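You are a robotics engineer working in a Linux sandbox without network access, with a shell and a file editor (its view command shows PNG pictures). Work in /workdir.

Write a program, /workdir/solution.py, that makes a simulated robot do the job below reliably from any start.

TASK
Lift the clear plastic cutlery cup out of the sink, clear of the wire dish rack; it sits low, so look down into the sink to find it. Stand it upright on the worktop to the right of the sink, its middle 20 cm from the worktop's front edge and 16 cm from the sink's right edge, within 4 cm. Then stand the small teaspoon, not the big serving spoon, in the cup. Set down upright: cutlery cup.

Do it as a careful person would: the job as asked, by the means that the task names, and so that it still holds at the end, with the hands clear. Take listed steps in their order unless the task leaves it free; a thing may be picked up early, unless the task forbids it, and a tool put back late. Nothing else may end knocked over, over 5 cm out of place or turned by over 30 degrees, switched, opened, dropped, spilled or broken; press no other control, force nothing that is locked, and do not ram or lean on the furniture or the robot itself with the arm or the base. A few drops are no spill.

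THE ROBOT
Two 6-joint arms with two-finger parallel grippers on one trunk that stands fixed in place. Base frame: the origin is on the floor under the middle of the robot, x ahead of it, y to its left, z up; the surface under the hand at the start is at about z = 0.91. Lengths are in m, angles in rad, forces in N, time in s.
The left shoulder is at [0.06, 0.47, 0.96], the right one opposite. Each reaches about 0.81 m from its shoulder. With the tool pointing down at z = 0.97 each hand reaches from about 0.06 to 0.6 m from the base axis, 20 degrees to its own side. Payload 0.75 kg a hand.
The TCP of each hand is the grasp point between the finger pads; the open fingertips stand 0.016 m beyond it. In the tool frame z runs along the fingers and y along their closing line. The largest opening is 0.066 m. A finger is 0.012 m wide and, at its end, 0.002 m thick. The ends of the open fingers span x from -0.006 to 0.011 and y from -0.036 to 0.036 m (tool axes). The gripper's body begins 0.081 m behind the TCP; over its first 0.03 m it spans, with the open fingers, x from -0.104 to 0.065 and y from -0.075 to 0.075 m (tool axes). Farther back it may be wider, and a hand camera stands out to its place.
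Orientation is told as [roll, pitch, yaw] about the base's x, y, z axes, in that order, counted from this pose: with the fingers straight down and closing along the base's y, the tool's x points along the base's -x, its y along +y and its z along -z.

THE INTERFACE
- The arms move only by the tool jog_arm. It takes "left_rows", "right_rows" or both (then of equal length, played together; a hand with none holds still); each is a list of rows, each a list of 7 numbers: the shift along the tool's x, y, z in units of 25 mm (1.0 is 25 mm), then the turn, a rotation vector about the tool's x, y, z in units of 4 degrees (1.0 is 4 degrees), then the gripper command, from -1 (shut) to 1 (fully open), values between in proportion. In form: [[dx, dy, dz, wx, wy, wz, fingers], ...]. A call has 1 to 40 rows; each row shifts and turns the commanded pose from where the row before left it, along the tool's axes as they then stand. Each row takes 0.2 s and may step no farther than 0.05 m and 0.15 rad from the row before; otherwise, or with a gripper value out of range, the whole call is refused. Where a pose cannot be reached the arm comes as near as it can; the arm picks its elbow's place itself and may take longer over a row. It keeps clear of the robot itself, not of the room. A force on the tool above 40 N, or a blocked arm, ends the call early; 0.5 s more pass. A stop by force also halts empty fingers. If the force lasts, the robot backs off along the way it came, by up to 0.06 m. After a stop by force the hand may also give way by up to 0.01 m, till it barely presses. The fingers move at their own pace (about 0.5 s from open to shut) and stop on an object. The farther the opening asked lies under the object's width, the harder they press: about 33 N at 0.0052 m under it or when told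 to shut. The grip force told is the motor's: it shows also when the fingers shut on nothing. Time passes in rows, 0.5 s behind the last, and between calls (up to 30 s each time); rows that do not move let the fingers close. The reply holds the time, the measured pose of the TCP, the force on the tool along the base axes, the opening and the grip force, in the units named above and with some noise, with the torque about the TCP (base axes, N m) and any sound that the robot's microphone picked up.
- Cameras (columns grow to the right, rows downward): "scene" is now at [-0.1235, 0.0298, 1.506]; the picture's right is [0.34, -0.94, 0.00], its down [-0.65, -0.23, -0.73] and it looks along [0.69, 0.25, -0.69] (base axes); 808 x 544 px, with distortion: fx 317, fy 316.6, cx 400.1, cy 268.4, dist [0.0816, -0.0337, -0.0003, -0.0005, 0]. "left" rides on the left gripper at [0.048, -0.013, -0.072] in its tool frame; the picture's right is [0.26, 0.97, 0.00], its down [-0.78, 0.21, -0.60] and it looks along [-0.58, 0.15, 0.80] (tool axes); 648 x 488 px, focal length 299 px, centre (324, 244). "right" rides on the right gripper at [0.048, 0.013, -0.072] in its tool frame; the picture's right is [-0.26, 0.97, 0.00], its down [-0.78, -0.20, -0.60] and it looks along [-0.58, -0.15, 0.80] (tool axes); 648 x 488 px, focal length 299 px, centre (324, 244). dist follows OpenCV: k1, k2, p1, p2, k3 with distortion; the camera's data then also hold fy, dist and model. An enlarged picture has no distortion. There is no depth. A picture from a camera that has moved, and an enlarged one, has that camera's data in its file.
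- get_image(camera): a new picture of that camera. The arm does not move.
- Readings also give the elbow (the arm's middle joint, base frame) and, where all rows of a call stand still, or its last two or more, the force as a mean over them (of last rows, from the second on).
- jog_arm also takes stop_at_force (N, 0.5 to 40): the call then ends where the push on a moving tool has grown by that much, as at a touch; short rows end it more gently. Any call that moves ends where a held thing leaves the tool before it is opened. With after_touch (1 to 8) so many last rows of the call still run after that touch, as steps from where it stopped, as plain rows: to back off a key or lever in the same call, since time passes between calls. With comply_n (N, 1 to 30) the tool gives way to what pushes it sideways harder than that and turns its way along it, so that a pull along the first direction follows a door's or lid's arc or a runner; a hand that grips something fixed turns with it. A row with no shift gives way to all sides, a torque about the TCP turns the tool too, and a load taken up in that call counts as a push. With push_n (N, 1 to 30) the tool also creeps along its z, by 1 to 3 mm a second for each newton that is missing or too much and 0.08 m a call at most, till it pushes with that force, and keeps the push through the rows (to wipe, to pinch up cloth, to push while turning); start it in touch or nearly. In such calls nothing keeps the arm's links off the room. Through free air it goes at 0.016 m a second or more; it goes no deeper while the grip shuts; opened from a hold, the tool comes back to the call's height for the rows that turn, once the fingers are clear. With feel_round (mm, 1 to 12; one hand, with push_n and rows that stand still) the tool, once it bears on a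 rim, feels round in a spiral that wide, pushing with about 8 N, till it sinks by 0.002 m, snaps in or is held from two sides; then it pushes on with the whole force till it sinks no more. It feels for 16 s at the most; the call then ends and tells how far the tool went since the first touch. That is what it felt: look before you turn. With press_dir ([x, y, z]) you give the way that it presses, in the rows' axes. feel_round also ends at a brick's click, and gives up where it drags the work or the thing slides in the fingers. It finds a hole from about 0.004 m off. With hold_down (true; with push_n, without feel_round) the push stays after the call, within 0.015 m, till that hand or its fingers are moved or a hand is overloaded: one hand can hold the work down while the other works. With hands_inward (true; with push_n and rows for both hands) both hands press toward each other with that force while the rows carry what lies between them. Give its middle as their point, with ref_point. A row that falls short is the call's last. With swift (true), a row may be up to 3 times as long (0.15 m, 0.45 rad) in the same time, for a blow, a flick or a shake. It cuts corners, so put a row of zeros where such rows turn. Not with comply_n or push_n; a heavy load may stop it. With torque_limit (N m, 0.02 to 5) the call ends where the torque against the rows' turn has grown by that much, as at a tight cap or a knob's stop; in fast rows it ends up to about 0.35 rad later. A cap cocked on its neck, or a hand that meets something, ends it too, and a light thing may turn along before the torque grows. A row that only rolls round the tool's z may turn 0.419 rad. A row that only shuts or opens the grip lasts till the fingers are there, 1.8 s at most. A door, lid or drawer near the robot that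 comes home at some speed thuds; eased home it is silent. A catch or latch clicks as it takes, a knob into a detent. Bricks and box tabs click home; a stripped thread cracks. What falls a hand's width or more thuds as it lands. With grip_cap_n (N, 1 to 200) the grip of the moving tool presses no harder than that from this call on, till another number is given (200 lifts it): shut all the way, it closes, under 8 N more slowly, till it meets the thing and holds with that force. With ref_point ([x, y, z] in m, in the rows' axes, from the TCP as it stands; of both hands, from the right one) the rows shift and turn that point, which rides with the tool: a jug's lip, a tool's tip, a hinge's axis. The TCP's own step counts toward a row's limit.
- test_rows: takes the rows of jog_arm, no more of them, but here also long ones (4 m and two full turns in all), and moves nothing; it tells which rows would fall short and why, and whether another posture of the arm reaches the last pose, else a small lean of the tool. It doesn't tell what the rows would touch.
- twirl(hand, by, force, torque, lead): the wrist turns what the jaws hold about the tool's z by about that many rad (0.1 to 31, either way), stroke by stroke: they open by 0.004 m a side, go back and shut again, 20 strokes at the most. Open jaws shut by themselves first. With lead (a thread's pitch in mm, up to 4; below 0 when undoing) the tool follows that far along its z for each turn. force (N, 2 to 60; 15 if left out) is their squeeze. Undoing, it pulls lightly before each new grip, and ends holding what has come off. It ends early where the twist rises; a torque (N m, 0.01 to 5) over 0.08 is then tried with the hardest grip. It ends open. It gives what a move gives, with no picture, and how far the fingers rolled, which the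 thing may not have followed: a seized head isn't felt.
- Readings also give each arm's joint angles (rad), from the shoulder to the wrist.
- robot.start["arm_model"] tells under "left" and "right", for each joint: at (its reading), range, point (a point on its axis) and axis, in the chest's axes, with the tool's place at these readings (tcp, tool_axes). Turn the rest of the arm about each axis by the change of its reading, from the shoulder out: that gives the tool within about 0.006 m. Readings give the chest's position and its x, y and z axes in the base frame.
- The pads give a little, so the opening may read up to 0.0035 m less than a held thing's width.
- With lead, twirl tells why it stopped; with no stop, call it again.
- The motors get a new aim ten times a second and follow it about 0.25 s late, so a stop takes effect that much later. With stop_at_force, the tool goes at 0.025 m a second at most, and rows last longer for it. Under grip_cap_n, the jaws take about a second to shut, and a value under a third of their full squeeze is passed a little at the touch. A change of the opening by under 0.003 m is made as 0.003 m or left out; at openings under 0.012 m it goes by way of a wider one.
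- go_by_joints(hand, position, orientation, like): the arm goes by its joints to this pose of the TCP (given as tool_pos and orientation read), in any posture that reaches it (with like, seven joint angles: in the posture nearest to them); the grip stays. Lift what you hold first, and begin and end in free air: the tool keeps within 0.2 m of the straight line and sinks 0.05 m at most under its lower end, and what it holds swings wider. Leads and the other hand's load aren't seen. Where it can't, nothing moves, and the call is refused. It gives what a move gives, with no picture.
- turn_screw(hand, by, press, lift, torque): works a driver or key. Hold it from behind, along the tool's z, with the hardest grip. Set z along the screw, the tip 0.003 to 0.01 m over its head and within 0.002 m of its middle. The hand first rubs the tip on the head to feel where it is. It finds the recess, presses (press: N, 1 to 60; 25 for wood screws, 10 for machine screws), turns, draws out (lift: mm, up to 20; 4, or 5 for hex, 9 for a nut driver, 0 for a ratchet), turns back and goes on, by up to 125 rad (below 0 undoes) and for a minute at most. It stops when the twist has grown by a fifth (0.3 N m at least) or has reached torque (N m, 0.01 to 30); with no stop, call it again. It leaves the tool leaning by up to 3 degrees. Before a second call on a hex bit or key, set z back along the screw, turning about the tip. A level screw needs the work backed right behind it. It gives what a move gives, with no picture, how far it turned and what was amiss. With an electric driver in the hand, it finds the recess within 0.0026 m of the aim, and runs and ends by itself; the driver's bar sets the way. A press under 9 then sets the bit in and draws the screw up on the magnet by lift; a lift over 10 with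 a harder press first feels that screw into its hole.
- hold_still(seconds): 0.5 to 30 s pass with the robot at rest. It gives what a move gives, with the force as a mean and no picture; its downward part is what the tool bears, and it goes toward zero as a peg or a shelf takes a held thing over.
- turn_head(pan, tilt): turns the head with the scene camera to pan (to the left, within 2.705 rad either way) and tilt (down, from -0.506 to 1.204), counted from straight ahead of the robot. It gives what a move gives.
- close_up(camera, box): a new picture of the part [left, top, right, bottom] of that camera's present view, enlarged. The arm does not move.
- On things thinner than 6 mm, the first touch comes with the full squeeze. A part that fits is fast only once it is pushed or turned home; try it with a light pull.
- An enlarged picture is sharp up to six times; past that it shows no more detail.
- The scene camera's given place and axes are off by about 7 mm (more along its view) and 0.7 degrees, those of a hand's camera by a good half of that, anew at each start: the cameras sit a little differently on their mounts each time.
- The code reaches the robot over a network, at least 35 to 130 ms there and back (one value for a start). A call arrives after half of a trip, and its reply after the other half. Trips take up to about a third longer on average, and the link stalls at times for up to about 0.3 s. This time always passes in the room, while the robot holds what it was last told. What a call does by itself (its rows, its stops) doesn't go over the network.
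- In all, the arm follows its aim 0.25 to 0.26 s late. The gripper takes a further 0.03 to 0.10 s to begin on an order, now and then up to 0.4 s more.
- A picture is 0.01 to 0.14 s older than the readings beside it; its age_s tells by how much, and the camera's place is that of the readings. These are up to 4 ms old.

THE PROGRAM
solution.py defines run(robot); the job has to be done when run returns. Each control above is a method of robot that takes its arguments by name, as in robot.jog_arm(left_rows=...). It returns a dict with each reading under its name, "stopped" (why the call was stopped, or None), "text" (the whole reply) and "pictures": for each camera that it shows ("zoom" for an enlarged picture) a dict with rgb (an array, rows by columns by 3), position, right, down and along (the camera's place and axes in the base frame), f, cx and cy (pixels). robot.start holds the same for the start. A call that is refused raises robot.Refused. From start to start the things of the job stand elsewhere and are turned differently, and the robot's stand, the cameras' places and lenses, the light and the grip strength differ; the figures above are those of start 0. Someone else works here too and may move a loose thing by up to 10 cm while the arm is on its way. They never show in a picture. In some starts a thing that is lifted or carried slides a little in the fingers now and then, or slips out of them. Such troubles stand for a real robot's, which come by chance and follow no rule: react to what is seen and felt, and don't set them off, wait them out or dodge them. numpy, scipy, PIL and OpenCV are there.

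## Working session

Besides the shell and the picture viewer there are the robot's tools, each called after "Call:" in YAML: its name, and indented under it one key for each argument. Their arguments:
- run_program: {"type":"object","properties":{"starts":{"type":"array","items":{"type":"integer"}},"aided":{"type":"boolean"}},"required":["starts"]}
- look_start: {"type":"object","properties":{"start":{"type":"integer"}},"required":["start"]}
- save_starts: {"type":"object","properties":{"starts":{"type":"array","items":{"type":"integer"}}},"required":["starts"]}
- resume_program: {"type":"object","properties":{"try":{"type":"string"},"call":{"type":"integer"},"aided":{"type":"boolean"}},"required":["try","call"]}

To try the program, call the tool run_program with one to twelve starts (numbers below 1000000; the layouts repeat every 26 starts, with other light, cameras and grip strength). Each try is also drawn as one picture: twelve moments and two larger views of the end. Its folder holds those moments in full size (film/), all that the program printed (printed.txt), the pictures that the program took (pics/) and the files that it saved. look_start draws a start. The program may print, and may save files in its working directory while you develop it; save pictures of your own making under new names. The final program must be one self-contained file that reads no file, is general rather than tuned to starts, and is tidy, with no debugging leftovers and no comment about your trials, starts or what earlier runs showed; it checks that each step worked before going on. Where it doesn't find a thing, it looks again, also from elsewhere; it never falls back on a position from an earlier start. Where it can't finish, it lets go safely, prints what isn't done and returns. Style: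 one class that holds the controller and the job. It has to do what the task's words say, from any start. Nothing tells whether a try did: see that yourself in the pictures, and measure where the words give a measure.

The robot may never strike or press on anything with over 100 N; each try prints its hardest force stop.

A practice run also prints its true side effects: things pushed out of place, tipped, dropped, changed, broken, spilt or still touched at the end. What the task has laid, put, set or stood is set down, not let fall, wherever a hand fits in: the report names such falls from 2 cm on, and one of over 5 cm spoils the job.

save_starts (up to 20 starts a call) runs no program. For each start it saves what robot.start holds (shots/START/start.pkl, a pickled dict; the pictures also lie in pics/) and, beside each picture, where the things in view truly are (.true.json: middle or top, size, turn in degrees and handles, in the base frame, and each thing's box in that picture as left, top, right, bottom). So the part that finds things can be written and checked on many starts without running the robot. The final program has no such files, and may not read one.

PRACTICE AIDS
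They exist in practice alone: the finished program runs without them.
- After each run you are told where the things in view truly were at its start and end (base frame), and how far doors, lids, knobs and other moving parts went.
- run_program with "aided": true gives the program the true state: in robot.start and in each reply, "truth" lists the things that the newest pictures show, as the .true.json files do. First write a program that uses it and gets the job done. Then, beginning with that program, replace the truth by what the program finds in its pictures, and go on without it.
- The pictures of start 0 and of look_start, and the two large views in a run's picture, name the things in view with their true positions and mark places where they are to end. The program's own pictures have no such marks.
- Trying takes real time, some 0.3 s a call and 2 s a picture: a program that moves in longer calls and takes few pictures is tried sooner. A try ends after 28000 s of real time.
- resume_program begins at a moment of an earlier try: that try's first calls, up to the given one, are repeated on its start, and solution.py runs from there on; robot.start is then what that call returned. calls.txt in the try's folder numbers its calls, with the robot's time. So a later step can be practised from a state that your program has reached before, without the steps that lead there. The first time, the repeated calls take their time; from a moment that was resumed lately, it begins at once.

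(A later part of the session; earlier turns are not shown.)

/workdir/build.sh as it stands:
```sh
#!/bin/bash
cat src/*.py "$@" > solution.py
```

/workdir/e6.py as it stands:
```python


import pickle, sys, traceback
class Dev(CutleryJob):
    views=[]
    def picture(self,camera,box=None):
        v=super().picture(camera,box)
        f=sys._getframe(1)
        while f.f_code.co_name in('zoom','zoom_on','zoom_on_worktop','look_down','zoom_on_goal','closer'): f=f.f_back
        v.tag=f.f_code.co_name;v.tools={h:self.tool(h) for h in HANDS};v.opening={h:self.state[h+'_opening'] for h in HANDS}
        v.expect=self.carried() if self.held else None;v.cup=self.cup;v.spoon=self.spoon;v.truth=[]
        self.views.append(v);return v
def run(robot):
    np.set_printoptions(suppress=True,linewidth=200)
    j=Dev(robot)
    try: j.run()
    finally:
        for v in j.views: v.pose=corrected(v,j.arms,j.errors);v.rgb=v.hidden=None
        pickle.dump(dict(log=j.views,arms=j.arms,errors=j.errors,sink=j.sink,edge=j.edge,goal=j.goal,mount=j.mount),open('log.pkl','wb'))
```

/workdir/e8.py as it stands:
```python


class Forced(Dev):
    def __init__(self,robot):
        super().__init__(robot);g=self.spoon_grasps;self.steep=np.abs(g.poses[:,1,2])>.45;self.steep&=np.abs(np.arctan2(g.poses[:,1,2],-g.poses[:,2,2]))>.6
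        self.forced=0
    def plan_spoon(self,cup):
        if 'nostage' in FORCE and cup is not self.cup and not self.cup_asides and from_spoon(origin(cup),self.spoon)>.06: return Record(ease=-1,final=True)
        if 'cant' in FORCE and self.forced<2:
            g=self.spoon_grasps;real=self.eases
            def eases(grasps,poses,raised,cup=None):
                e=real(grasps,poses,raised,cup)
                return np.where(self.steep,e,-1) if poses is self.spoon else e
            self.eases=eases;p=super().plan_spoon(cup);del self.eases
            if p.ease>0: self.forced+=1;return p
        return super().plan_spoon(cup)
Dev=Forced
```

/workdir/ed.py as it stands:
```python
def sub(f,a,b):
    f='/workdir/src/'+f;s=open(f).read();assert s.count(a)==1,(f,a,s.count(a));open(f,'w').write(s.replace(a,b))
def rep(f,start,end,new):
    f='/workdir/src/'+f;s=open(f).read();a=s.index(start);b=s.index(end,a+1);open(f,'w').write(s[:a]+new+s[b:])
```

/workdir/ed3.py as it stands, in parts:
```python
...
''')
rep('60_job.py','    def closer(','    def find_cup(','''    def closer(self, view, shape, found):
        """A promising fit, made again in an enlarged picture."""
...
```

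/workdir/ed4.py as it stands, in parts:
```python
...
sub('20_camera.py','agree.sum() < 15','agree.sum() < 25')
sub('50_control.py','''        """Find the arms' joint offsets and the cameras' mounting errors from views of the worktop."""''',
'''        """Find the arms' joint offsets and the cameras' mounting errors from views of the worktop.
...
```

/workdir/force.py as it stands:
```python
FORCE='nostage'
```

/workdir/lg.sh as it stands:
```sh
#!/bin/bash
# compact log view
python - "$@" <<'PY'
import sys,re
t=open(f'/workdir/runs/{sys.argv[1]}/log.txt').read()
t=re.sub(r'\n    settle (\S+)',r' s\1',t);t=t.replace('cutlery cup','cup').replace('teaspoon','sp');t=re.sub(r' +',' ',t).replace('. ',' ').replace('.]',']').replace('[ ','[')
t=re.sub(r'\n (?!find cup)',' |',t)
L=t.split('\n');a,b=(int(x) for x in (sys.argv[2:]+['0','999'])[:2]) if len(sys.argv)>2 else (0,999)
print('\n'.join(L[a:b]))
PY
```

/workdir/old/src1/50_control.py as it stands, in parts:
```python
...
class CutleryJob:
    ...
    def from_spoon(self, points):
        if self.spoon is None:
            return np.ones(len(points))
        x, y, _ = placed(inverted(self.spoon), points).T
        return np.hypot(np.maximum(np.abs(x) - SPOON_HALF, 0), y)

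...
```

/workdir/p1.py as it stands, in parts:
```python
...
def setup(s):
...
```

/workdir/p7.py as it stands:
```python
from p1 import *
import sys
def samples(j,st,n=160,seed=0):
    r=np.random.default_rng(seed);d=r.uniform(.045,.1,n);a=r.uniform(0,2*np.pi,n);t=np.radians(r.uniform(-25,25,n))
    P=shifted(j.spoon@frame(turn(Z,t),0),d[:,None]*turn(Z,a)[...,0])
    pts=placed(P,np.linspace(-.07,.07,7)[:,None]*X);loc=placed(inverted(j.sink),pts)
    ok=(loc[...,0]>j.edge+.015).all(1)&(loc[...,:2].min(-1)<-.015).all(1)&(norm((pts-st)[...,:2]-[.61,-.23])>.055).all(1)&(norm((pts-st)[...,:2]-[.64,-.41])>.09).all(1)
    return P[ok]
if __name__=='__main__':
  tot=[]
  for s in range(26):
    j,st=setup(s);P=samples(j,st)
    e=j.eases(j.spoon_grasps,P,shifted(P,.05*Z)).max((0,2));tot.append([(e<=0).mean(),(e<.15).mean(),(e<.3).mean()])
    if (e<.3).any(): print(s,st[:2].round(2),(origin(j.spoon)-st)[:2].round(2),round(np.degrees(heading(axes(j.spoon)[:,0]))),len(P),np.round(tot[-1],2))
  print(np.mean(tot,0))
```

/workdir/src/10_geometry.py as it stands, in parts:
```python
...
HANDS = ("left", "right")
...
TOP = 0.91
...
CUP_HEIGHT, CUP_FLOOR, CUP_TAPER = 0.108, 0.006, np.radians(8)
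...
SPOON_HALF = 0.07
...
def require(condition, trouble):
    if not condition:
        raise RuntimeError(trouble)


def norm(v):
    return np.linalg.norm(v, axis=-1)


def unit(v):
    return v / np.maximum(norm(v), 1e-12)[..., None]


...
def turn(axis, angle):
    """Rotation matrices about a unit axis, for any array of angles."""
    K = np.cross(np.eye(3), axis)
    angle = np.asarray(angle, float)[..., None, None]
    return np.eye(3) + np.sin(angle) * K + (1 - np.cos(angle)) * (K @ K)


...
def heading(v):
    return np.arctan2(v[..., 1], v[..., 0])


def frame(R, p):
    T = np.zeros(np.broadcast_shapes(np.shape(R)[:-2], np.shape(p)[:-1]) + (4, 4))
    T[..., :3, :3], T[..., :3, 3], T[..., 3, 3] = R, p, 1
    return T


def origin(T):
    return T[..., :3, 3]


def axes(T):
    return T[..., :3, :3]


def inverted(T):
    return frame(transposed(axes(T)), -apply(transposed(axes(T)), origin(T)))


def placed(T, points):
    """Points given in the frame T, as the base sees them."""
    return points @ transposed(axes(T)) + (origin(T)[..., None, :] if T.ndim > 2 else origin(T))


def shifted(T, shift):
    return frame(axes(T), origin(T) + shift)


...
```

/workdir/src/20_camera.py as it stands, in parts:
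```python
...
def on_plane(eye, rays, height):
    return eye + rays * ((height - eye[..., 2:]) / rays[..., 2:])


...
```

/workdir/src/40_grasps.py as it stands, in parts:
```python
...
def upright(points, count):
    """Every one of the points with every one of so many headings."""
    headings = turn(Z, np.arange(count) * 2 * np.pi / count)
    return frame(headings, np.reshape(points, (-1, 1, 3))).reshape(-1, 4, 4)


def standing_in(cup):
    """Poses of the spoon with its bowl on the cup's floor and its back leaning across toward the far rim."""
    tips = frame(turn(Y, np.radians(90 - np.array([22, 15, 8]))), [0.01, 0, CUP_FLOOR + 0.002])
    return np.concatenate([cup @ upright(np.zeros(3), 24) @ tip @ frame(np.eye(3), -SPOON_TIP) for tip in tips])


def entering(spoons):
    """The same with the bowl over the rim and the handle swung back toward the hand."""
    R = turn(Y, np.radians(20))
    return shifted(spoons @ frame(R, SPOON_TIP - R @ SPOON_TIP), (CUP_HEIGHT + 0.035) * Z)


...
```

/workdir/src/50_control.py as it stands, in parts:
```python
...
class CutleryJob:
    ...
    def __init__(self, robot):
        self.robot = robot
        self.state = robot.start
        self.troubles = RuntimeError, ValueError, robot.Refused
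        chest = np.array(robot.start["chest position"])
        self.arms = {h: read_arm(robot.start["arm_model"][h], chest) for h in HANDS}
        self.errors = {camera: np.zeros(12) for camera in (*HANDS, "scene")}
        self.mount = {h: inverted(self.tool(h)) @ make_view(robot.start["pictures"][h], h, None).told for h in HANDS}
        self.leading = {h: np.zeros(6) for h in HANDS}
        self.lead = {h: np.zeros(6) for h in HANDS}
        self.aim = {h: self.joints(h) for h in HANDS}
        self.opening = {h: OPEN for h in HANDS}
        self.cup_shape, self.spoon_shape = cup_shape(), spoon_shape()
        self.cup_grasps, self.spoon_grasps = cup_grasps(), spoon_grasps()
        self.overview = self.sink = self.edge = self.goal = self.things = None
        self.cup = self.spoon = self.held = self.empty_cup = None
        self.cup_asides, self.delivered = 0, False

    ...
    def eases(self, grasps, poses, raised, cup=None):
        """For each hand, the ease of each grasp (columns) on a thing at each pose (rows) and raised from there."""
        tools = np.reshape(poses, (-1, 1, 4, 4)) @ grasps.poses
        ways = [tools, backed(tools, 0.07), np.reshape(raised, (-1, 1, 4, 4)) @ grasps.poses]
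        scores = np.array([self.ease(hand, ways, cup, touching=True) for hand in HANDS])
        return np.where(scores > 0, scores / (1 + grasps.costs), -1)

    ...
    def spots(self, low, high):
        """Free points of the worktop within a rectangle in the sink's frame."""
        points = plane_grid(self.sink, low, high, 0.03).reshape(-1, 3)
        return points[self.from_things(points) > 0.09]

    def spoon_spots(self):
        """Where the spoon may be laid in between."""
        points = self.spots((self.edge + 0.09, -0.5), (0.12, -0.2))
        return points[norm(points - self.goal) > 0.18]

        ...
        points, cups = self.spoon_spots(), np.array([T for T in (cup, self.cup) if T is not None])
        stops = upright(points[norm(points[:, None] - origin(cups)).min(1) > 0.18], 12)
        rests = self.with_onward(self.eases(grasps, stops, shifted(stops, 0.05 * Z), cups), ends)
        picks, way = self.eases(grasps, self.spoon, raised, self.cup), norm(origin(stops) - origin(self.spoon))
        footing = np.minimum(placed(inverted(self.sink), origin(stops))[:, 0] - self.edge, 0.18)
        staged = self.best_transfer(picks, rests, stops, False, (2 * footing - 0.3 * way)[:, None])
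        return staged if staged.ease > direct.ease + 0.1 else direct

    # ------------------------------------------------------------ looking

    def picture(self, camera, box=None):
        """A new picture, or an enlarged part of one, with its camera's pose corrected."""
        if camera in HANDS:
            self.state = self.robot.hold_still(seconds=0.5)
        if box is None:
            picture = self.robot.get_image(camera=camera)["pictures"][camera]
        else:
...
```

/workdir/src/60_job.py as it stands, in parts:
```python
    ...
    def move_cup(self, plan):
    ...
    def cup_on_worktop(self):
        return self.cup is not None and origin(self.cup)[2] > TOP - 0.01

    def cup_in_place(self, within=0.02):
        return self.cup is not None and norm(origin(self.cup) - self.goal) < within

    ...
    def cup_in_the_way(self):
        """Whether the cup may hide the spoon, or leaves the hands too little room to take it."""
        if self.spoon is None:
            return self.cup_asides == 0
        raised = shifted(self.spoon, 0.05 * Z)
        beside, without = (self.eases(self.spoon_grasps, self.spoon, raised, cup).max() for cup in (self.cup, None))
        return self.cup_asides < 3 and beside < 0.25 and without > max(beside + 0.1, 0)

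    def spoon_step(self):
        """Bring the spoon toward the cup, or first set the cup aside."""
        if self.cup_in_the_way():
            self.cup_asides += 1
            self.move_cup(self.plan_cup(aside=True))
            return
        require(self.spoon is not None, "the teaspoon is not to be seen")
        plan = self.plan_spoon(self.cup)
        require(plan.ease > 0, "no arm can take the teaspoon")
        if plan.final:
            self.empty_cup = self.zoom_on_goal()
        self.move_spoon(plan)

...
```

```bash
cd /workdir; cat > p9.py <<'E'
from p1 import *
import sys
def sim(j,st,P,cup):
    j.cup,j.spoon,j.cup_asides=cup,P,0;o=[]
    def mc(p):
        require(p.ease>0,'cup');j.cup=p.target;o.append('C%s%.1f(%.2f,%.2f)'%(p.hand[0],p.ease,*(origin(p.target)-st)[:2]))
    def ms(p):
        j.spoon=p.target;o.append(('IN' if p.final else 'S')+'%s%.1f'%(p.hand[0],p.ease))
    j.move_cup,j.move_spoon,j.zoom_on_goal=mc,ms,lambda:None
    try:
        for k in range(10):
            (j.spoon_step if j.cup_in_place() else j.cup_step)()
            if o[-1][:2]=='IN': return True,o
    except RuntimeError as e: o.append(str(e))
    return False,o
for s in range(int(sys.argv[1]),26,2):
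    j,st=setup(s);r=np.random.default_rng(s);n=0;t=time.time()
    while n<int(sys.argv[2]):
        P=frame(turn(Z,r.uniform(0,7)),j.goal+r.uniform(.05,.14)*turn(Z,r.uniform(0,2*np.pi))[:,0])
        pts=placed(P,np.linspace(-.07,.07,7)[:,None]*X);loc=placed(inverted(j.sink),pts)
        if not((loc[...,0]>j.edge+.015).all()&(loc[...,:2].min(-1)<-.015).all()&(norm((pts-st)[...,:2]-[.61,-.23])>.055).all()&(norm(pts-j.goal)>.05).all()): continue
        n+=1;ok,o=sim(j,st,P,frame(turn(Z,r.uniform(0,7)),j.goal))
        print('ok  ' if ok else 'FAIL',s,(origin(P)-j.goal)[:2].round(2),round(np.degrees(heading(axes(P)[:,0]))),' '.join(o),flush=True)
E
(timeout 560 python p9.py 0 8 > p9_0.txt &  timeout 560 python p9.py 1 8 > p9_1.txt; wait); cat p9_?.txt | cut -c1-4 | sort | uniq -c; grep -h FAIL p9_?.txt; grep -h "Cr\|Cl" p9_?.txt | grep ^ok | head -40
```

```text
     32 FAIL
    176 ok  
FAIL 2 [0.02 0.09] 136 no arm can take the teaspoon
FAIL 4 [0.07 0.08] 18 no arm can take the teaspoon
FAIL 4 [0.04 0.07] -176 no arm can take the teaspoon
FAIL 10 [-0.02  0.08] -152 Cl0.9(0.34,-0.23) Cl0.9(0.45,-0.09) Cl0.9(0.34,-0.20) Cl0.9(0.45,-0.09) Cl0.9(0.34,-0.20) Cl0.9(0.45,-0.09) no arm can take the teaspoon
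FAIL 18 [-0.02  0.11] 160 no arm can take the teaspoon
FAIL 18 [0.13 0.02] -4 no arm can take the teaspoon
FAIL 18 [0.12 0.01] -109 no arm can take the teaspoon
FAIL 18 [-0.06  0.11] 159 no arm can take the teaspoon
FAIL 18 [0.03 0.05] -19 Cr0.5(0.34,-0.17) Cl0.8(0.45,-0.09) Cl0.8(0.34,-0.17) Cl0.8(0.45,-0.09) Cl0.8(0.34,-0.17) Cl0.8(0.45,-0.09) no arm can take the teaspoon
FAIL 20 [0.07 0.06] 112 Cl0.8(0.34,-0.17) Cl0.8(0.45,-0.09) Cl0.8(0.34,-0.17) Cl0.8(0.45,-0.09) Cl0.8(0.34,-0.17) Cl0.8(0.45,-0.09) no arm can take the teaspoon
FAIL 20 [0.07 0.03] 108 Cl0.8(0.34,-0.17) Cl0.8(0.45,-0.09) Cl0.8(0.34,-0.17) Cl0.8(0.45,-0.09) Cl0.8(0.34,-0.17) Cl0.8(0.45,-0.09) no arm can take the teaspoon
FAIL 20 [0.12 0.  ] -36 no arm can take the teaspoon
FAIL 20 [0.09 0.06] -106 no arm can take the teaspoon
FAIL 22 [0.06 0.04] 147 Cl0.6(0.34,-0.17) Cl0.6(0.45,-0.09) Cl0.6(0.34,-0.17) Cl0.6(0.45,-0.09) Cl0.6(0.34,-0.17) Cl0.6(0.45,-0.09) no arm can take the teaspoon
FAIL 22 [ 0.05 -0.02] -96 no arm can take the teaspoon
FAIL 1 [0.08 0.11] -155 no arm can take the teaspoon
FAIL 7 [ 0.02 -0.13] -109 Sr0.6 Sr0.6 Sr0.6 Sr0.6 Sr0.6 Sr0.6 Sr0.6 Sr0.6 Sr0.6 Sr0.6
FAIL 7 [0.13 0.  ] 120 no arm can take the teaspoon
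FAIL 7 [0.   0.09] -154 no arm can take the teaspoon
FAIL 9 [ 0.09 -0.05] -76 Cl0.9(0.34,-0.23) Cl0.9(0.45,-0.09) Cl0.9(0.34,-0.23) Cl0.9(0.45,-0.09) Cl0.9(0.34,-0.23) Cl0.9(0.45,-0.09) no arm can take the teaspoon
FAIL 9 [0.06 0.03] -42 Cl0.9(0.34,-0.20) Cl0.9(0.45,-0.09) Cl0.9(0.34,-0.20) Cl0.9(0.45,-0.09) Cl0.9(0.34,-0.20) Cl0.9(0.45,-0.09) no arm can take the teaspoon
FAIL 13 [0.07 0.04] -64 no arm can take the teaspoon
FAIL 15 [0.06 0.08] 18 no arm can take the teaspoon
FAIL 15 [-0.    0.07] 144 no arm can take the teaspoon
FAIL 15 [0.11 0.07] 167 Cr0.9(0.34,-0.23) Cr0.9(0.45,-0.09) Cr0.9(0.34,-0.23) Cr0.9(0.45,-0.09) Cr0.9(0.34,-0.23) Cr0.9(0.45,-0.09) no arm can take the teaspoon
FAIL 17 [0.09 0.05] 102 no arm can take the teaspoon
FAIL 17 [-0.07  0.1 ] 144 no arm can take the teaspoon
FAIL 17 [-0.07  0.1 ] -164 no arm can take the teaspoon
FAIL 21 [0.04 0.1 ] 24 no arm can take the teaspoon
FAIL 23 [0.12 0.01] -109 no arm can take the teaspoon
FAIL 23 [ 0.12 -0.05] -143 no arm can take the teaspoon
FAIL 23 [-0.11  0.04] -160 Sr0.6 Sr0.6 Sr0.6 Sr0.6 Sr0.6 Sr0.6 Sr0.6 Sr0.6 Sr0.6 Sr0.6
ok   0 [0.07 0.02] -105 Cr0.9(0.37,-0.23) Sr0.5 Cr1.0(0.45,-0.09) INr0.7
ok   0 [-0.01 -0.05] -16 Cr1.0(0.31,-0.45) Sr0.7 Cr1.0(0.45,-0.09) INr0.7
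ok   0 [-0.01 -0.06] 156 Cr1.0(0.31,-0.45) Sr0.7 Cr1.0(0.45,-0.09) INr0.7
ok   2 [-0.06  0.03] -134 Cr1.0(0.43,-0.23) Sr0.6 Cr1.0(0.45,-0.09) INr0.7
ok   2 [0.09 0.07] -171 Cr1.0(0.34,-0.23) Sr0.5 Cr1.0(0.45,-0.09) INr0.5
ok   4 [ 0.02 -0.09] -169 Cr0.9(0.34,0.01) Sr0.7 Cr0.9(0.45,-0.09) INr0.7
ok   4 [ 0.09 -0.02] -162 Cr1.0(0.37,-0.23) Sr0.5 Cr1.0(0.45,-0.09) INr0.7
ok   4 [ 0.07 -0.03] -127 Cr1.0(0.34,-0.23) Sr0.7 Cr1.0(0.45,-0.09) INr0.7
ok   6 [0.06 0.02] -87 Cr1.0(0.37,-0.23) Sr0.7 Cr1.0(0.45,-0.09) INr0.7
ok   6 [ 0.04 -0.04] -143 Cr1.0(0.34,0.01) Sr0.7 Cr1.0(0.45,-0.09) INr0.7
ok   6 [ 0.06 -0.05] 29 Cr1.0(0.34,0.01) Sr0.7 Cr1.0(0.45,-0.09) INr0.7
ok   6 [0.12 0.05] 125 Cr0.9(0.37,-0.23) Sr0.5 Cr1.0(0.45,-0.09) INr0.7
ok   8 [ 0.08 -0.09] -175 Cr0.9(0.34,0.01) Sr0.7 Cr0.9(0.45,-0.09) INr0.7
ok   8 [ 0.11 -0.01] 23 Cr1.0(0.34,-0.23) Sr0.7 Cr1.0(0.45,-0.09) INr0.7
ok   8 [-0.    0.06] -176 Cr0.9(0.37,-0.23) Sr0.7 Cr1.0(0.45,-0.09) INr0.7
ok   10 [ 0.03 -0.06] 23 Cl0.9(0.34,0.01) Sr0.0 Sr0.5 Cl0.9(0.45,-0.09) INl0.5
ok   10 [-0.05  0.05] 55 Cl0.8(0.34,-0.23) Cl0.9(0.45,-0.09) Cl0.9(0.34,-0.23) Cl0.9(0.45,-0.09) Cl0.9(0.34,-0.23) Cl0.9(0.45,-0.09) Sl0.2 Sr0.7 INl0.7
ok   12 [0.12 0.02] 54 Cr0.9(0.34,-0.23) Sr0.4 Cr1.0(0.45,-0.09) INr0.7
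ok   12 [ 0.1  -0.06] 68 Cr1.0(0.37,-0.23) Sr0.4 Sr0.7 Cr1.0(0.45,-0.09) INr0.7
ok   14 [-0.02 -0.08] -27 Cl1.0(0.34,0.01) Sr0.5 Cl1.0(0.45,-0.09) Sr0.7 INl0.7
ok   14 [ 0.04 -0.05] 12 Cl1.0(0.34,0.01) Sl0.7 Cl1.0(0.45,-0.09) INl0.7
ok   16 [0.1  0.01] 140 Cr0.9(0.37,-0.23) Sr0.3 Sr0.7 Cr1.0(0.45,-0.09) INr0.7
ok   16 [ 0.14 -0.01] -83 Cr1.0(0.37,-0.23) Sr0.1 Cr1.0(0.45,-0.09) INr0.7
ok   20 [-0.05 -0.05] 152 Cr0.4(0.31,-0.45) Sr0.4 Cr0.8(0.45,-0.09) INr0.5
ok   22 [-0.05  0.01] -116 Cl0.6(0.31,0.07) Sr0.6 Cl0.8(0.45,-0.09) INr0.5
ok   24 [ 0.07 -0.07] -134 Cr0.9(0.34,0.01) Sr0.7 Cr0.9(0.45,-0.09) INr0.7
ok   24 [-0.01 -0.05] 149 Cr1.0(0.31,-0.45) Sr0.7 Cr1.0(0.45,-0.09) INr0.7
ok   24 [ 0.06 -0.05] -120 Cr1.0(0.34,0.01) Sr0.7 Cr1.0(0.45,-0.09) INr0.7
ok   1 [ 0.13 -0.03] -165 Cr1.0(0.37,-0.23) Sr0.5 Cr1.0(0.45,-0.09) INr0.5
ok   1 [0.06 0.03] -38 Cr0.9(0.34,-0.23) Sr0.5 Cr1.0(0.45,-0.09) INr0.7
ok   3 [-0.03 -0.05] 150 Cl1.0(0.31,0.04) Sr0.4 Cl1.0(0.45,-0.09) Sr0.7 INl0.7
ok   5 [ 0.11 -0.08] 174 Cl0.9(0.34,-0.17) Sr0.4 Cr0.9(0.45,-0.09) INr0.6
ok   5 [ 0.05 -0.05] -137 Cl0.9(0.34,0.01) Sr0.7 Cl0.9(0.45,-0.09) INr0.7
ok   5 [0.13 0.01] -1 Cr0.9(0.34,-0.23) Cr0.9(0.45,-0.09) Cr0.9(0.34,-0.23) Cr0.9(0.45,-0.09) Cr0.9(0.34,-0.23) Cr0.9(0.45,-0.09) Sl0.1 INr0.7
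ok   5 [-0.02 -0.06] 127 Cl0.9(0.31,0.04) Sr0.7 Cl0.9(0.45,-0.09) INr0.7
ok   7 [-0.07  0.02] 112 Cr0.4(0.31,-0.45) Sr0.3 Cr0.8(0.45,-0.09) INr0.5
ok   7 [ 0.08 -0.05] -153 Cl0.6(0.34,0.01) Sr0.1 Sr0.6 Cl0.8(0.45,-0.09) INr0.6
ok   9 [ 0.08 -0.1 ] -73 Cl0.9(0.34,-0.17) Cl0.9(0.45,-0.09) Cl0.9(0.34,-0.17) Cl0.9(0.45,-0.09) Cl0.9(0.34,-0.17) Cl0.9(0.45,-0.09) Sr0.2 Sr0.6 INr0.6
ok   9 [ 0.02 -0.04] 26 Cl0.9(0.34,0.01) Sr0.6 Cl0.9(0.45,-0.09) INr0.5
ok   9 [-0.02 -0.08] -45 Cl0.9(0.31,0.04) Sr0.5 Cl0.9(0.45,-0.09) INr0.5
```

```bash
cd /workdir; cat > ed5.py <<'E'
from ed import *
rep('50_control.py','    def spoon_spots(self):','    # ------------------------------------------------------------ looking','''    def footing(self, points):
        """How far points of the worktop are from its front edge and from the sink."""
        u, v, _ = np.moveaxis(placed(inverted(self.sink), points), -1, 0)
        return np.minimum(u - self.edge, -np.minimum(u, v))

    def from_hiding(self, cup, spoons):
        """How far lying spoons are from the part of the worktop that a cup covers for the scene camera."""
        eye = origin(self.overview.pose)
        behind = on_plane(eye, placed(cup, np.linspace(0, CUP_HEIGHT, 3)[:, None] * Z) - eye, TOP)
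        return from_spoon(behind, spoons).min(-1)

    def roomy_rests(self, cups):
        """Poses in which to lay the spoon in between, to the right and well away from these cups."""
        points = self.spots((self.edge + 0.09, -0.5), (0.12, -0.2))
        return upright(points[norm(points[:, None] - origin(cups)).min(1) > 0.18], 12)

    def tight_rests(self, cups):
        """The same with less room, toward the sink."""
        poses = upright(self.spots((self.edge + 0.05, -0.32), (0.15, 0.06)), 12)
        steady = self.footing(placed(poses, SPOON_HALF * np.array([X, -X]))).min(1) > 0.03
        return poses[steady & np.all([self.from_hiding(cup, poses) > 0.1 for cup in cups], 0)]

    def cup_rests(self, aside):
        """Poses in which to stand the cup in between; each time that it is set `aside`, somewhere new."""
        points = self.spots((self.edge + 0.06, -0.52 if aside else -0.25), (0.1, 0.03))
        free = (self.footing(points) > 0.05) & (from_spoon(points, self.spoon) > (0.14 if aside else 0.075))
        if aside:
            free &= norm(points[:, None] - [self.goal, *self.asides]).min(1) > 0.13
        return upright(points[free], 12)

    @staticmethod
    def best_transfer(picks, puts, targets, final, bonus=0.0):
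        """The hand, grasp and target that do best for ease at both ends and for bonus; and the most ease of all."""
        ease = np.minimum(picks, puts)
        if ease.size == 0:
            return Record(final=final, ease=-1)
        h, t, g = np.unravel_index(np.where(ease > 0, ease + 0.1 * (picks + puts) + bonus, -9).argmax(), ease.shape)
        return Record(hand=HANDS[h], grasp=g, target=targets[t], final=final, ease=ease[h, t, g], most=ease.max())

    @staticmethod
    def with_onward(rests, ends):
        """The eases at resting poses, each no more than that of going on from there to the end."""
        onward = np.minimum(rests, ends.max(1, keepdims=True)).max((0, 2))
        return np.minimum(rests, onward[:, None])

    def plan_cup(self, aside=False):
        """Straight to the goal if an arm can; else, or to get it `aside`, to a place from which one can."""
        grasps, depth = self.cup_grasps, TOP - origin(self.cup)[2]
        picks = self.eases(grasps, self.cup, shifted(self.cup, (depth + 0.035) * Z))
        if depth > 0.01:
            outward = np.radians(grasps.walls) + heading(axes(self.cup)[:, 0]) - heading(axes(self.sink)[:, 0])
            picks = np.where(np.cos(outward) > 0.7, picks, -1)
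        goals = upright(self.goal, 36)
        ends = self.eases(grasps, goals, shifted(goals, 0.04 * Z))
        direct = self.best_transfer(picks, ends, goals, True)
        if direct.ease > 0.45 and not aside:
            return direct
        stops = self.cup_rests(aside)
        rests = self.with_onward(self.eases(grasps, stops, shifted(stops, 0.04 * Z)), ends)
        bonus = 5 * np.minimum(self.footing(origin(stops)), 0.09)
        staged = self.best_transfer(picks, rests, stops, False, bonus[:, None])
        return staged if aside or staged.ease > direct.most + 0.15 else direct

    def plan_spoon(self, cup):
        """Into the cup if an arm can, else to a place from which one can; never left under or behind the cup."""
        grasps, goals, raised = self.spoon_grasps, standing_in(cup), shifted(self.spoon, 0.05 * Z)
        ends = np.where(grasps.alongs < -0.03, self.eases(grasps, goals, entering(goals), cup), -1)
        side_on = np.abs(axes(goals)[:, :, 1] @ unit(origin(cup) - origin(self.overview.pose)))
        toward_wall = np.cos(4 * heading(axes(inverted(cup) @ goals)[..., 0]))
        bonus = 0.3 * side_on + 0.2 * toward_wall + axes(goals)[:, 2, 0]
        direct = self.best_transfer(self.eases(grasps, self.spoon, raised, cup), ends, goals, True, bonus[:, None])
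        if cup is not self.cup and self.from_hiding(cup, self.spoon) < 0.095:
            direct.ease = direct.most = -1
        if direct.ease > 0.45:
            return direct
        picks = self.eases(grasps, self.spoon, raised, self.cup)
        cups = np.array([cup, self.cup] if self.cup_on_worktop() else [cup])
        for stops in (self.roomy_rests(cups), self.tight_rests(cups)):
            rests = self.with_onward(self.eases(grasps, stops, shifted(stops, 0.05 * Z), cups), ends)
            bonus = 2 * np.minimum(self.footing(origin(stops)), 0.18) - 0.3 * norm(origin(stops) - origin(self.spoon))
            staged = self.best_transfer(picks, rests, stops, False, bonus[:, None])
            if staged.ease > max(direct.most + 0.1, 0):
                return staged
            if direct.ease > 0:
                break
        return direct

''')
sub('50_control.py','self.cup_asides, self.delivered = 0, False','self.asides, self.delivered = [], False')
sub('60_job.py','return self.cup_asides == 0','return not self.asides')
sub('60_job.py','return self.cup_asides < 3 and','return len(self.asides) < 3 and')
sub('60_job.py','''            self.cup_asides += 1
            self.move_cup(self.plan_cup(aside=True))
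            return
''','''            plan = self.plan_cup(aside=True)
            if plan.ease > 0:
                self.asides.append(origin(plan.target))
                self.move_cup(plan)
                return
''')
E
python ed5.py; sed -i 's/j.cup_asides=cup,P,0/j.asides=cup,P,[]/' p9.py; sed -i 's/self.cup_asides/self.asides/' e8.py
(timeout 560 python p9.py 0 8 > p9_0.txt &  timeout 560 python p9.py 1 8 > p9_1.txt; wait); cat p9_?.txt | cut -c1-4 | sort | uniq -c; grep -h FAIL p9_?.txt
```

```text
      9 FAIL
    199 ok  
FAIL 18 [0.13 0.02] -4 no arm can take the teaspoon
FAIL 18 [0.12 0.01] -109 no arm can take the teaspoon
FAIL 20 [0.12 0.  ] -36 no arm can take the teaspoon
FAIL 20 [0.09 0.06] -106 no arm can take the teaspoon
FAIL 22 [ 0.05 -0.02] -96 no arm can take the teaspoon
FAIL 7 [0.13 0.  ] 120 no arm can take the teaspoon
FAIL 17 [0.09 0.05] 102 no arm can take the teaspoon
FAIL 23 [0.12 0.01] -109 no arm can take the teaspoon
FAIL 23 [ 0.12 -0.05] -143 no arm can take the teaspoon
```

```bash
cd /workdir; cat > p10.py <<'E'
exec(open('p9.py').read().split('for s in range(int')[0])
from p7 import samples
if sys.argv[1]=='why':
  for s,d,a in ((22,(.05,-.02),-96),(17,(.09,.05),102),(20,(.09,.06),-106),(18,(.12,.01),-109),(7,(.13,0),120),(23,(.12,-.05),-143)):
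    j,st=setup(s);P=frame(turn(Z,np.radians(a)),j.goal+[*d,0]);j.cup=frame(np.eye(3),j.goal)
    print(s,origin(P).round(2),[j.eases(j.spoon_grasps,P,shifted(P,.05*Z),c).max((1,2)).round(2) for c in (j.cup,None)])
else:
  SP=[(lambda j,st:shifted(j.spoon,-st))(*setup(s)) for s in range(26)]
  for s in range(int(sys.argv[1]),26,2):
    j,st=setup(s);c0=j.cup;s0=j.spoon;r=np.random.default_rng(s)
    cases=[('own',s0,c0)]+[('cross',shifted(SP[k],st),c0) for k in r.choice(26,3,False)]+[('push',P,c0) for P in samples(j,st,8,s)[:3]]
    for kind,P,c in cases:
        ok,o=sim(j,st,P,c)
        print('ok  ' if ok else 'FAIL',kind,s,(origin(P)-j.goal)[:2].round(2),round(np.degrees(heading(axes(P)[:,0]))),' '.join(o),flush=True)
E
python p10.py why; (timeout 540 python p10.py 0 > p9_0.txt &  timeout 540 python p10.py 1 > p9_1.txt; wait); cat p9_?.txt | cut -c1-9 | sort | uniq -c; grep -h FAIL p9_?.txt; grep -h own p9_?.txt
```

```text
22 [ 0.6  -0.01  0.91] [array([-1., -1.]), array([-1., -1.])]
17 [0.64 0.06 0.91] [array([-1., -1.]), array([-1., -1.])]
20 [0.64 0.07 0.91] [array([ 0.13, -1.  ]), array([ 0.15, -1.  ])]
18 [0.67 0.02 0.91] [array([-1., -1.]), array([-1., -1.])]
7 [0.68 0.01 0.91] [array([-1., -1.]), array([-1., -1.])]
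23 [ 0.67 -0.04  0.91] [array([-1., -1.]), array([-1., -1.])]
      1 FAIL push
     78 ok   cros
     26 ok   own 
     77 ok   push
FAIL push 1 [0.19 0.02] 103 Cl1.0(0.34,0.00) Cr1.0(0.45,-0.09) no arm can take the teaspoon
ok   own 0 [-0.09 -0.06] -171 Sr0.7 Cl0.9(0.34,0.00) Cr1.0(0.45,-0.09) INr0.7
ok   own 2 [ 0.06 -0.02] -29 Sr0.7 Cl0.3(0.31,0.06) Cr0.9(0.45,-0.09) INr0.7
ok   own 4 [-0.07 -0.03] -146 Sr0.7 Cl0.9(0.34,0.00) Cr1.0(0.45,-0.09) INr0.7
ok   own 6 [-0.   -0.06] 154 Sr0.7 Cl0.3(0.31,0.10) Cr1.0(0.45,-0.09) INr0.7
ok   own 8 [-0.11 -0.21] 69 Cl1.0(0.34,0.00) Cr1.0(0.45,-0.09) INr0.7
ok   own 10 [-0.04 -0.22] 15 Sr0.7 Cl0.5(0.34,-0.12) Cl0.9(0.45,-0.09) INl0.6
ok   own 12 [ 0.   -0.23] -143 Sr0.7 Cl1.0(0.34,0.00) Cr1.0(0.45,-0.09) INr0.7
ok   own 14 [-0.15 -0.26] 63 Cl1.0(0.45,-0.09) INr0.5
ok   own 16 [-0.1  -0.12] 81 Cl1.0(0.34,-0.06) Cr1.0(0.45,-0.09) INr0.7
ok   own 18 [ 0.   -0.13] -171 Sr0.6 Cl0.3(0.34,-0.03) Cl0.8(0.45,-0.09) INr0.6
ok   own 20 [-0.08 -0.17] 77 Cl0.3(0.34,-0.03) Cl0.8(0.45,-0.09) INr0.6
ok   own 22 [-0.01 -0.15] -15 Cl0.3(0.34,-0.03) Cl0.8(0.45,-0.09) INr0.5
ok   own 24 [-0.01 -0.2 ] -114 Sr0.7 Cl0.9(0.34,0.00) Cr1.0(0.45,-0.09) INr0.7
ok   own 1 [ 0.1 -0. ] 108 Sr0.5 Cl1.0(0.34,0.00) Cr1.0(0.45,-0.09) INr0.7
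ok   own 3 [-0.13 -0.06] 109 Sr0.7 Cl1.0(0.45,-0.09) INl0.7
ok   own 5 [-0.12 -0.07] -38 Cl0.9(0.34,-0.06) Cl0.9(0.45,-0.09) INl0.7
ok   own 7 [-0.02 -0.25] -122 Sr0.6 Cl0.3(0.34,-0.03) Cl0.8(0.45,-0.09) INr0.6
ok   own 9 [-0.03 -0.18] -68 Sr0.6 Cl0.9(0.34,-0.12) Cl0.9(0.45,-0.09) INr0.5
ok   own 11 [-0.03 -0.25] -6 Cl0.9(0.34,-0.09) Cl0.9(0.45,-0.09) INr0.7
ok   own 13 [-0.02 -0.09] -65 Sr0.7 Cl1.0(0.34,0.00) Cr1.0(0.45,-0.09) INr0.7
ok   own 15 [ 0.01 -0.09] 105 Sr0.7 Cl0.8(0.34,-0.03) Cr0.8(0.45,-0.09) INr0.7
ok   own 17 [-0.05 -0.3 ] 72 Cl0.3(0.34,-0.03) Cl0.8(0.45,-0.09) INr0.6
ok   own 19 [-0.09 -0.33] 175 Cl0.9(0.34,-0.09) Cl0.9(0.45,-0.09) INr0.6
ok   own 21 [-0.08 -0.3 ] 33 Cl0.8(0.34,-0.03) Cr0.8(0.45,-0.09) INr0.7
ok   own 23 [-0.03 -0.03] -151 Sr0.6 Cl0.3(0.34,-0.03) Cl0.8(0.45,-0.09) INr0.6
ok   own 25 [-0.12 -0.25] -107 Cl0.8(0.34,-0.03) Cr0.8(0.45,-0.09) INr0.5
```

```bash
cd /workdir
cat > e8.py <<'E'


class Dazzled:
    def __init__(self,robot,camera): self.r,self.c=robot,camera
    def __getattr__(self,n): return getattr(self.r,n)
    def burn(self,reply,camera):
        if camera==self.c:
            for p in reply['pictures'].values(): p['rgb']=np.clip(np.asarray(p['rgb'])*1.6,0,255).astype(np.uint8)
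        return reply
    def get_image(self,camera): return self.burn(self.r.get_image(camera=camera),camera)
    def close_up(self,camera,box): return self.burn(self.r.close_up(camera=camera,box=box),camera)
class Forced(Dev):
    def __init__(self,robot):
        for c in ('left','right','scene'):
            if 'dazzle_'+c in FORCE: robot=Dazzled(robot,c)
        super().__init__(robot)
    def plan_spoon(self,cup):
        if 'nostage' in FORCE and cup is not self.cup and not self.asides and from_spoon(origin(cup),self.spoon)>.06: return Record(ease=-1,final=True)
        return super().plan_spoon(cup)
Dev=Forced
E
echo "FORCE='nostage'" > force.py; ./build.sh e6.py e8.py force.py; python -c "import solution"
```

```text
(no output)
```

Call:
run_program:
  starts: [391,417]
  aided: true

```text
start 391: the program ran to its end; ended at 484 s after 318 calls; force stops 0; side effects: none; picture: runs/024_start391/film.png
truly, at the start (base frame, m): cutlery cup middle [0.468, 0.162, 0.709], turned -95.0 degrees; teaspoon middle [0.547, -0.088, 0.917], turned 108.0 degrees; dishwasher power button middle [0.292, -0.205, 0.771], slid to -0.0 (shut 0.0, open 0.002); dishwasher program dial middle [0.283, -0.265, 0.777], turned to 0.0 degrees (shut 0.0, open 240.0); green mug middle [0.601, -0.246, 0.955], turned -120.0 degrees
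truly, at the end (base frame, m): cutlery cup middle [0.449, -0.071, 0.964], turned 120.0 degrees; right worktop top [0.58, -0.63, 0.91], turned -90.0 degrees; teaspoon middle [0.472, -0.079, 0.975], turned -142.0 degrees; cutlery cup top [0.451, -0.079, 0.914], turned 124.0 degrees; dishwasher start button middle [0.292, -0.545, 0.771], slid to -0.0 (shut 0.0, open 0.002); side plate middle [0.65, -0.65, 0.92], turned -90.0 degrees; cream bowl middle [0.64, -0.41, 0.932], turned -90.0 degrees
truly, parts that move: dishwasher power button slides from 0 (shut) to 2 (open) mm: -0 at the start, -0 to -0 on the way, -0 at the end; dishwasher program dial turns from 0 (shut) to 240 (open) degrees: 0 at the start, 0 to 0 on the way, 0 at the end; dishwasher start button slides from 0 (shut) to 2 (open) mm: -0 at the start, -0 to -0 on the way, -0 at the end; disposer button slides from 0 (shut) to 5 (open) mm: -0 at the start, -0 to -0 on the way, -0 at the end; tap lever turns from 0 (shut) to 30 (open) degrees: -0 at the start, -0 to -0 on the way, -0 at the end; right sink cupboard door turns from 0 (shut) to 108 (open) degrees: 0 at the start, 0 to 0 on the way, 0 at the end
Setback: the cutlery cup is no longer where it was
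Setback: the fingers missed the teaspoon
Done: the cutlery cup stands in its place with the teaspoon in it.

start 417: the program ran to its end; ended at 440 s after 271 calls; force stops 0; side effects: none; picture: runs/024_start417/film.png
truly, at the start (base frame, m): cutlery cup middle [0.468, 0.162, 0.709], turned -95.0 degrees; teaspoon middle [0.547, -0.088, 0.917], turned 108.0 degrees; dishwasher power button middle [0.292, -0.205, 0.771], slid to -0.0 (shut 0.0, open 0.002); dishwasher program dial middle [0.283, -0.265, 0.777], turned to 0.0 degrees (shut 0.0, open 240.0); green mug middle [0.601, -0.246, 0.955], turned -120.0 degrees
truly, at the end (base frame, m): cutlery cup middle [0.45, -0.094, 0.964], turned -69.0 degrees; right worktop top [0.58, -0.63, 0.91], turned -90.0 degrees; teaspoon middle [0.456, -0.057, 0.971], turned -110.0 degrees; cutlery cup top [0.45, -0.086, 0.914], turned -64.0 degrees; dishwasher start button middle [0.292, -0.545, 0.771], slid to -0.0 (shut 0.0, open 0.002); side plate middle [0.65, -0.65, 0.92], turned -90.0 degrees; cream bowl middle [0.64, -0.41, 0.932], turned -90.0 degrees
truly, parts that move: dishwasher power button slides from 0 (shut) to 2 (open) mm: -0 at the start, -0 to -0 on the way, -0 at the end; dishwasher program dial turns from 0 (shut) to 240 (open) degrees: 0 at the start, 0 to 0 on the way, 0 at the end; dishwasher start button slides from 0 (shut) to 2 (open) mm: -0 at the start, -0 to -0 on the way, -0 at the end; disposer button slides from 0 (shut) to 5 (open) mm: -0 at the start, -0 to -0 on the way, -0 at the end; tap lever turns from 0 (shut) to 30 (open) degrees: -0 at the start, -0 to -0 on the way, -0 at the end; temperature collar turns from 0 (shut) to 90 (open) degrees: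 -0 at the start, -0 to -0 on the way, -0 at the end; right sink cupboard door turns from 0 (shut) to 108 (open) degrees: 0 at the start, 0 to 0 on the way, 0 at the end
Setback: the cutlery cup is no longer where it was
Setback: the teaspoon did not come up
Done: the cutlery cup stands in its place with the teaspoon in it.
```

```bash
cd /workdir; ./lg.sh 024_start391 | cut -c1-260; echo "FORCE='dazzle_left'" > force.py; ./build.sh e6.py e8.py force.py; python -c "import solution"
```

```text
matches 10 of 9
edges -0.137 [-0.118 -0.117]
goal [0.4511 -0.0862 0.91 ] t 52
 find cup scene 0.30 [0.497 -0.213 0.91 ] -16 |find sp scene 1.17 0.03 [0.545 -0.089 0.91 ] 105 |sink 0.59 0.58 [0.463 0.188 0.656]
CUP left 0.93 False 10 [0.341 0.004 0.91 ] t 67 |hover 0.49 0.81 [4 -7 -2 1 1 -1] |shut 0.0013 |held cup 0.38 1.02 [13 -0 -1 0 0 1] |carry 1.00 0 |held cup 0.30 0.54 [-2 -0 1 0 -4 -0] |carry 1.00 0 s-1.2 s-0.8 s-0.2 s0.5 s-0.1 s-0.4 s0.4 s-1.0 s-1.0 s-1.0 s-0.
 find cup scene 0.50 [0.326 -0.02 0.909] 62 |find sp scene 1.17 0.04 [0.545 -0.089 0.91 ] 105
CUP right 0.95 True 16 [0.451 -0.086 0.91 ] t 119 |hover 0.35 0.82 [57 12 1 -1 0 29] |hover 0.37 0.66 [102 -24 1 -0 0 -1]
SETBACK the cup is no longer where it was
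 find cup scene 0.51 [0.325 -0.103 0.908] 63 |find sp scene 1.19 0.03 [0.546 -0.09 0.909] 107
CUP right 0.98 True 12 [0.451 -0.086 0.91 ] t 145 |hover 0.58 0.89 [-1 1 -1 1 0 0] |shut 0.0012 |held cup 0.37 0.59 [1 -1 -2 -0 -0 1] |carry 1.00 0 |held cup 0.47 0.68 [-0 1 -0 0 -0 -0] |carry 0.98 0 s1.5 s0.3 s1.5 s-1.0 s0.3 s2.2 s2.1 s3.1 |down [0.5 -0.6 -0.
 find cup scene 0.56 [0.447 -0.086 0.91 ] 120 |find sp scene 0.58 0.14 [0.549 -0.244 0.911] -128 |find sp right 0.60 0.03 [0.548 -0.092 0.91 ] 106 |find sp left 0.95 0.00 [0.527 -0.051 0.91 ] 107
CUP right 0.98 False 12 [0.34 -0.446 0.91 ] t 227 |hover 0.52 0.90 [-3 -2 -1 1 0 0] |shut 0.0012 |held cup 0.46 0.65 [0 -0 -1 -1 0 1] |carry 1.00 0 |held cup 0.42 0.97 [-2 2 -1 -0 1 -0] |carry 1.00 0 s-0.2 s-0.5 s-0.5 s-0.7 s-0.4 s-0.3 s0.6 s2.1 s3.2 s4.8 |dow
 find cup scene 0.50 [0.34 -0.442 0.912] 0 |find sp scene 1.05 0.02 [0.546 -0.088 0.911] 107
SPOON right 0.49 False 77 [[0.0, -0.469, -0.883], [0.001, 0.004, 0.02]] [0.341 -0.246 0.91 ] t 275 |hover 1.32 0.99 [-0 -1 -1 1 -0 2] s-0.9 s0.6 s0.8 s1.1 s1.7 s1.5 s0.6 s2.2 s4.0 |table [-2.4 -3.6 3.4] |shut 0.0000
SETBACK the fingers missed the sp
 find cup scene 0.53 [0.34 -0.442 0.912] 0 |find sp scene 0.96 0.01 [0.551 -0.082 0.911] 118
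SPOON right 0.32 False 90 [[0.259, -0.453, -0.853], [0.006, 0.005, 0.022]] [0.46 -0.306 0.91 ] t 313 |hover 1.07 0.90 [-2 -3 -0 15 1 -0] s1.5 s2.7 s3.6 s4.8 |table [1.4 0.7 -0.5] |shut 0.0016 |carry 1.00 0 s-0.3 s0.1 s0.9 s0.4 s0.9 s1.1 s1.2 |down [-0.3 0.3 -0
 find cup scene 0.53 [0.34 -0.442 0.912] 0 |find sp scene 1.35 0.10 [0.46 -0.297 0.912] 8
CUP right 1.00 True 38 [0.451 -0.086 0.91 ] t 365 |hover 0.59 0.92 [7 -4 -0 1 -1 0] |shut 0.0013 |held cup 0.43 1.27 [-3 -1 1 0 2 1] |carry 0.71 0 |held cup 0.42 0.69 [-0 0 1 -0 0 -0] |carry 0.70 0 s1.6 s-0.3 s0.0 s0.2 s-0.5 s-0.2 s1.0 s2.4 s3.3 s3.1 s3.7 |dow
 find cup scene 0.53 [0.447 -0.083 0.91 ] -150 |find sp scene 1.35 0.09 [0.46 -0.297 0.911] 8
SPOON right 0.72 True 10 [[0.5, 0.0, -0.866], [-0.044, 0.0, 0.018]] [0.468 -0.071 0.98 ] t 424 |hover 1.23 1.00 [-5 -1 0 14 0 3] s-0.5 s-1.7 s0.0 s-0.4 s1.1 s2.8 |table [0.9 -0.2 0.9] |shut 0.0070 |carry 0.95 0 |cup below 0.46 0.66 [-0 0 0 -1 -0 0] |spoon hidd
 find cup scene 0.46 [0.447 -0.083 0.91 ] -151 |stands 1.36
```

Call:
run_program:
  starts: [422,431,419]
  aided: true

```text
start 422: the program ran to its end; ended at 341 s after 221 calls; force stops 0; side effects: none; picture: runs/025_start422/film.png
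truly, at the start (base frame, m): cutlery cup middle [0.468, 0.062, 0.709], turned -95.0 degrees; right worktop top [0.58, -0.73, 0.91], turned -90.0 degrees; teaspoon middle [0.447, -0.249, 0.917], turned 154.0 degrees; dishwasher power button middle [0.292, -0.305, 0.771], slid to -0.0 (shut 0.0, open 0.002); green mug middle [0.601, -0.346, 0.955], turned -120.0 degrees; dishwasher program dial middle [0.283, -0.365, 0.777], turned to 0.0 degrees (shut 0.0, open 240.0)
truly, at the end (base frame, m): cutlery cup middle [0.459, -0.172, 0.964], turned 90.0 degrees; right worktop top [0.58, -0.73, 0.91], turned -90.0 degrees; teaspoon middle [0.449, -0.161, 0.978], turned -97.0 degrees; cutlery cup top [0.456, -0.18, 0.914], turned 94.0 degrees; dishwasher start button middle [0.292, -0.645, 0.771], slid to -0.0 (shut 0.0, open 0.002); cream bowl middle [0.64, -0.51, 0.932], turned -90.0 degrees; dishwasher program dial middle [0.283, -0.365, 0.777], turned to 0.0 degrees (shut 0.0, open 240.0); green mug middle [0.601, -0.346, 0.955], turned -120.0 degrees
truly, parts that move: dishwasher power button slides from 0 (shut) to 2 (open) mm: -0 at the start, -0 to -0 on the way, -0 at the end; dishwasher program dial turns from 0 (shut) to 240 (open) degrees: 0 at the start, 0 to 0 on the way, 0 at the end; dishwasher start button slides from 0 (shut) to 2 (open) mm: -0 at the start, -0 to -0 on the way, -0 at the end; disposer button slides from 0 (shut) to 5 (open) mm: -0 at the start, -0 to -0 on the way, -0 at the end; right sink cupboard door turns from 0 (shut) to 108 (open) degrees: 0 at the start, 0 to 0 on the way, 0 at the end; tap lever turns from 0 (shut) to 30 (open) degrees: -0 at the start, -0 to -0 on the way, -0 at the end
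Setback: the teaspoon is no longer where it was
Setback: the teaspoon did not come up
Done: the cutlery cup stands in its place with the teaspoon in it.

start 431: the program ran to its end; ended at 308 s after 190 calls; force stops 0; side effects: none; picture: runs/025_start431/film.png
truly, at the start (base frame, m): cutlery cup middle [0.518, 0.212, 0.709], turned -95.0 degrees; right worktop top [0.63, -0.58, 0.91], turned -90.0 degrees; teaspoon middle [0.508, -0.123, 0.917], turned 105.0 degrees; dishwasher power button middle [0.342, -0.155, 0.771], slid to -0.0 (shut 0.0, open 0.002); dishwasher program dial middle [0.333, -0.215, 0.777], turned to 0.0 degrees (shut 0.0, open 240.0); green mug middle [0.651, -0.196, 0.955], turned -120.0 degrees
truly, at the end (base frame, m): cutlery cup middle [0.514, -0.045, 0.964], turned -21.0 degrees; right worktop top [0.63, -0.58, 0.91], turned -90.0 degrees; teaspoon middle [0.512, -0.016, 0.979], turned -112.0 degrees; cutlery cup top [0.508, -0.04, 0.914], turned -17.0 degrees; dishwasher start button middle [0.342, -0.495, 0.771], slid to -0.0 (shut 0.0, open 0.002)
truly, parts that move: dishwasher power button slides from 0 (shut) to 2 (open) mm: -0 at the start, -0 to -0 on the way, -0 at the end; dishwasher program dial turns from 0 (shut) to 240 (open) degrees: 0 at the start, 0 to 0 on the way, 0 at the end; dishwasher start button slides from 0 (shut) to 2 (open) mm: -0 at the start, -0 to -0 on the way, -0 at the end; disposer button slides from 0 (shut) to 5 (open) mm: -0 at the start, -0 to -0 on the way, -0 at the end; tap lever turns from 0 (shut) to 30 (open) degrees: -0 at the start, -0 to -0 on the way, -0 at the end; right sink cupboard door turns from 0 (shut) to 108 (open) degrees: 0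 at the start, 0 to 0 on the way, 0 at the end
Setback: the cutlery cup is no longer where it was
Done: the cutlery cup stands in its place with the teaspoon in it.

start 419: the program ran to its end; ended at 300 s after 195 calls; force stops 0; side effects: none; picture: runs/025_start419/film.png
truly, at the start (base frame, m): cutlery cup middle [0.468, 0.362, 0.709], turned -95.0 degrees; right worktop top [0.58, -0.43, 0.91], turned -90.0 degrees; teaspoon middle [0.316, 0.057, 0.917], turned 109.0 degrees; dishwasher start button middle [0.292, -0.345, 0.771], slid to -0.0 (shut 0.0, open 0.002); serving spoon middle [0.37, -0.758, 0.916], turned -90.0 degrees; side plate middle [0.65, -0.45, 0.92], turned -90.0 degrees
truly, at the end (base frame, m): cutlery cup middle [0.447, 0.103, 0.964], turned -91.0 degrees; right worktop top [0.58, -0.43, 0.91], turned -90.0 degrees; teaspoon middle [0.45, 0.09, 0.978], turned 94.0 degrees; serving spoon middle [0.37, -0.758, 0.916], turned -90.0 degrees; dishwasher start button middle [0.292, -0.345, 0.771], slid to -0.0 (shut 0.0, open 0.002); side plate middle [0.65, -0.45, 0.92], turned -90.0 degrees
truly, parts that move: dishwasher start button slides from 0 (shut) to 2 (open) mm: -0 at the start, -0 to -0 on the way, -0 at the end; dishwasher program dial turns from 0 (shut) to 240 (open) degrees: 0 at the start, 0 to 0 on the way, 0 at the end; dishwasher power button slides from 0 (shut) to 2 (open) mm: -0 at the start, -0 to -0 on the way, -0 at the end; disposer button slides from 0 (shut) to 5 (open) mm: -0 at the start, -0 to -0 on the way, -0 at the end; tap lever turns from 0 (shut) to 30 (open) degrees: -0 at the start, -0 to -0 on the way, -0 at the end; temperature collar turns from 0 (shut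) to 90 (open) degrees: -0 at the start, -0 to -0 on the way, -0 at the end; tap spout turns from 0 (shut) to 60 (open) degrees: 0 at the start, 0 to 0 on the way, 0 at the end; right sink cupboard door turns from 0 (shut) to 108 (open) degrees: 0 at the start, 0 to 0 on the way, 0 at the end
Setback: the teaspoon is no longer where it was
Setback: the teaspoon did not get to its place
Done: the cutlery cup stands in its place with the teaspoon in it.
```

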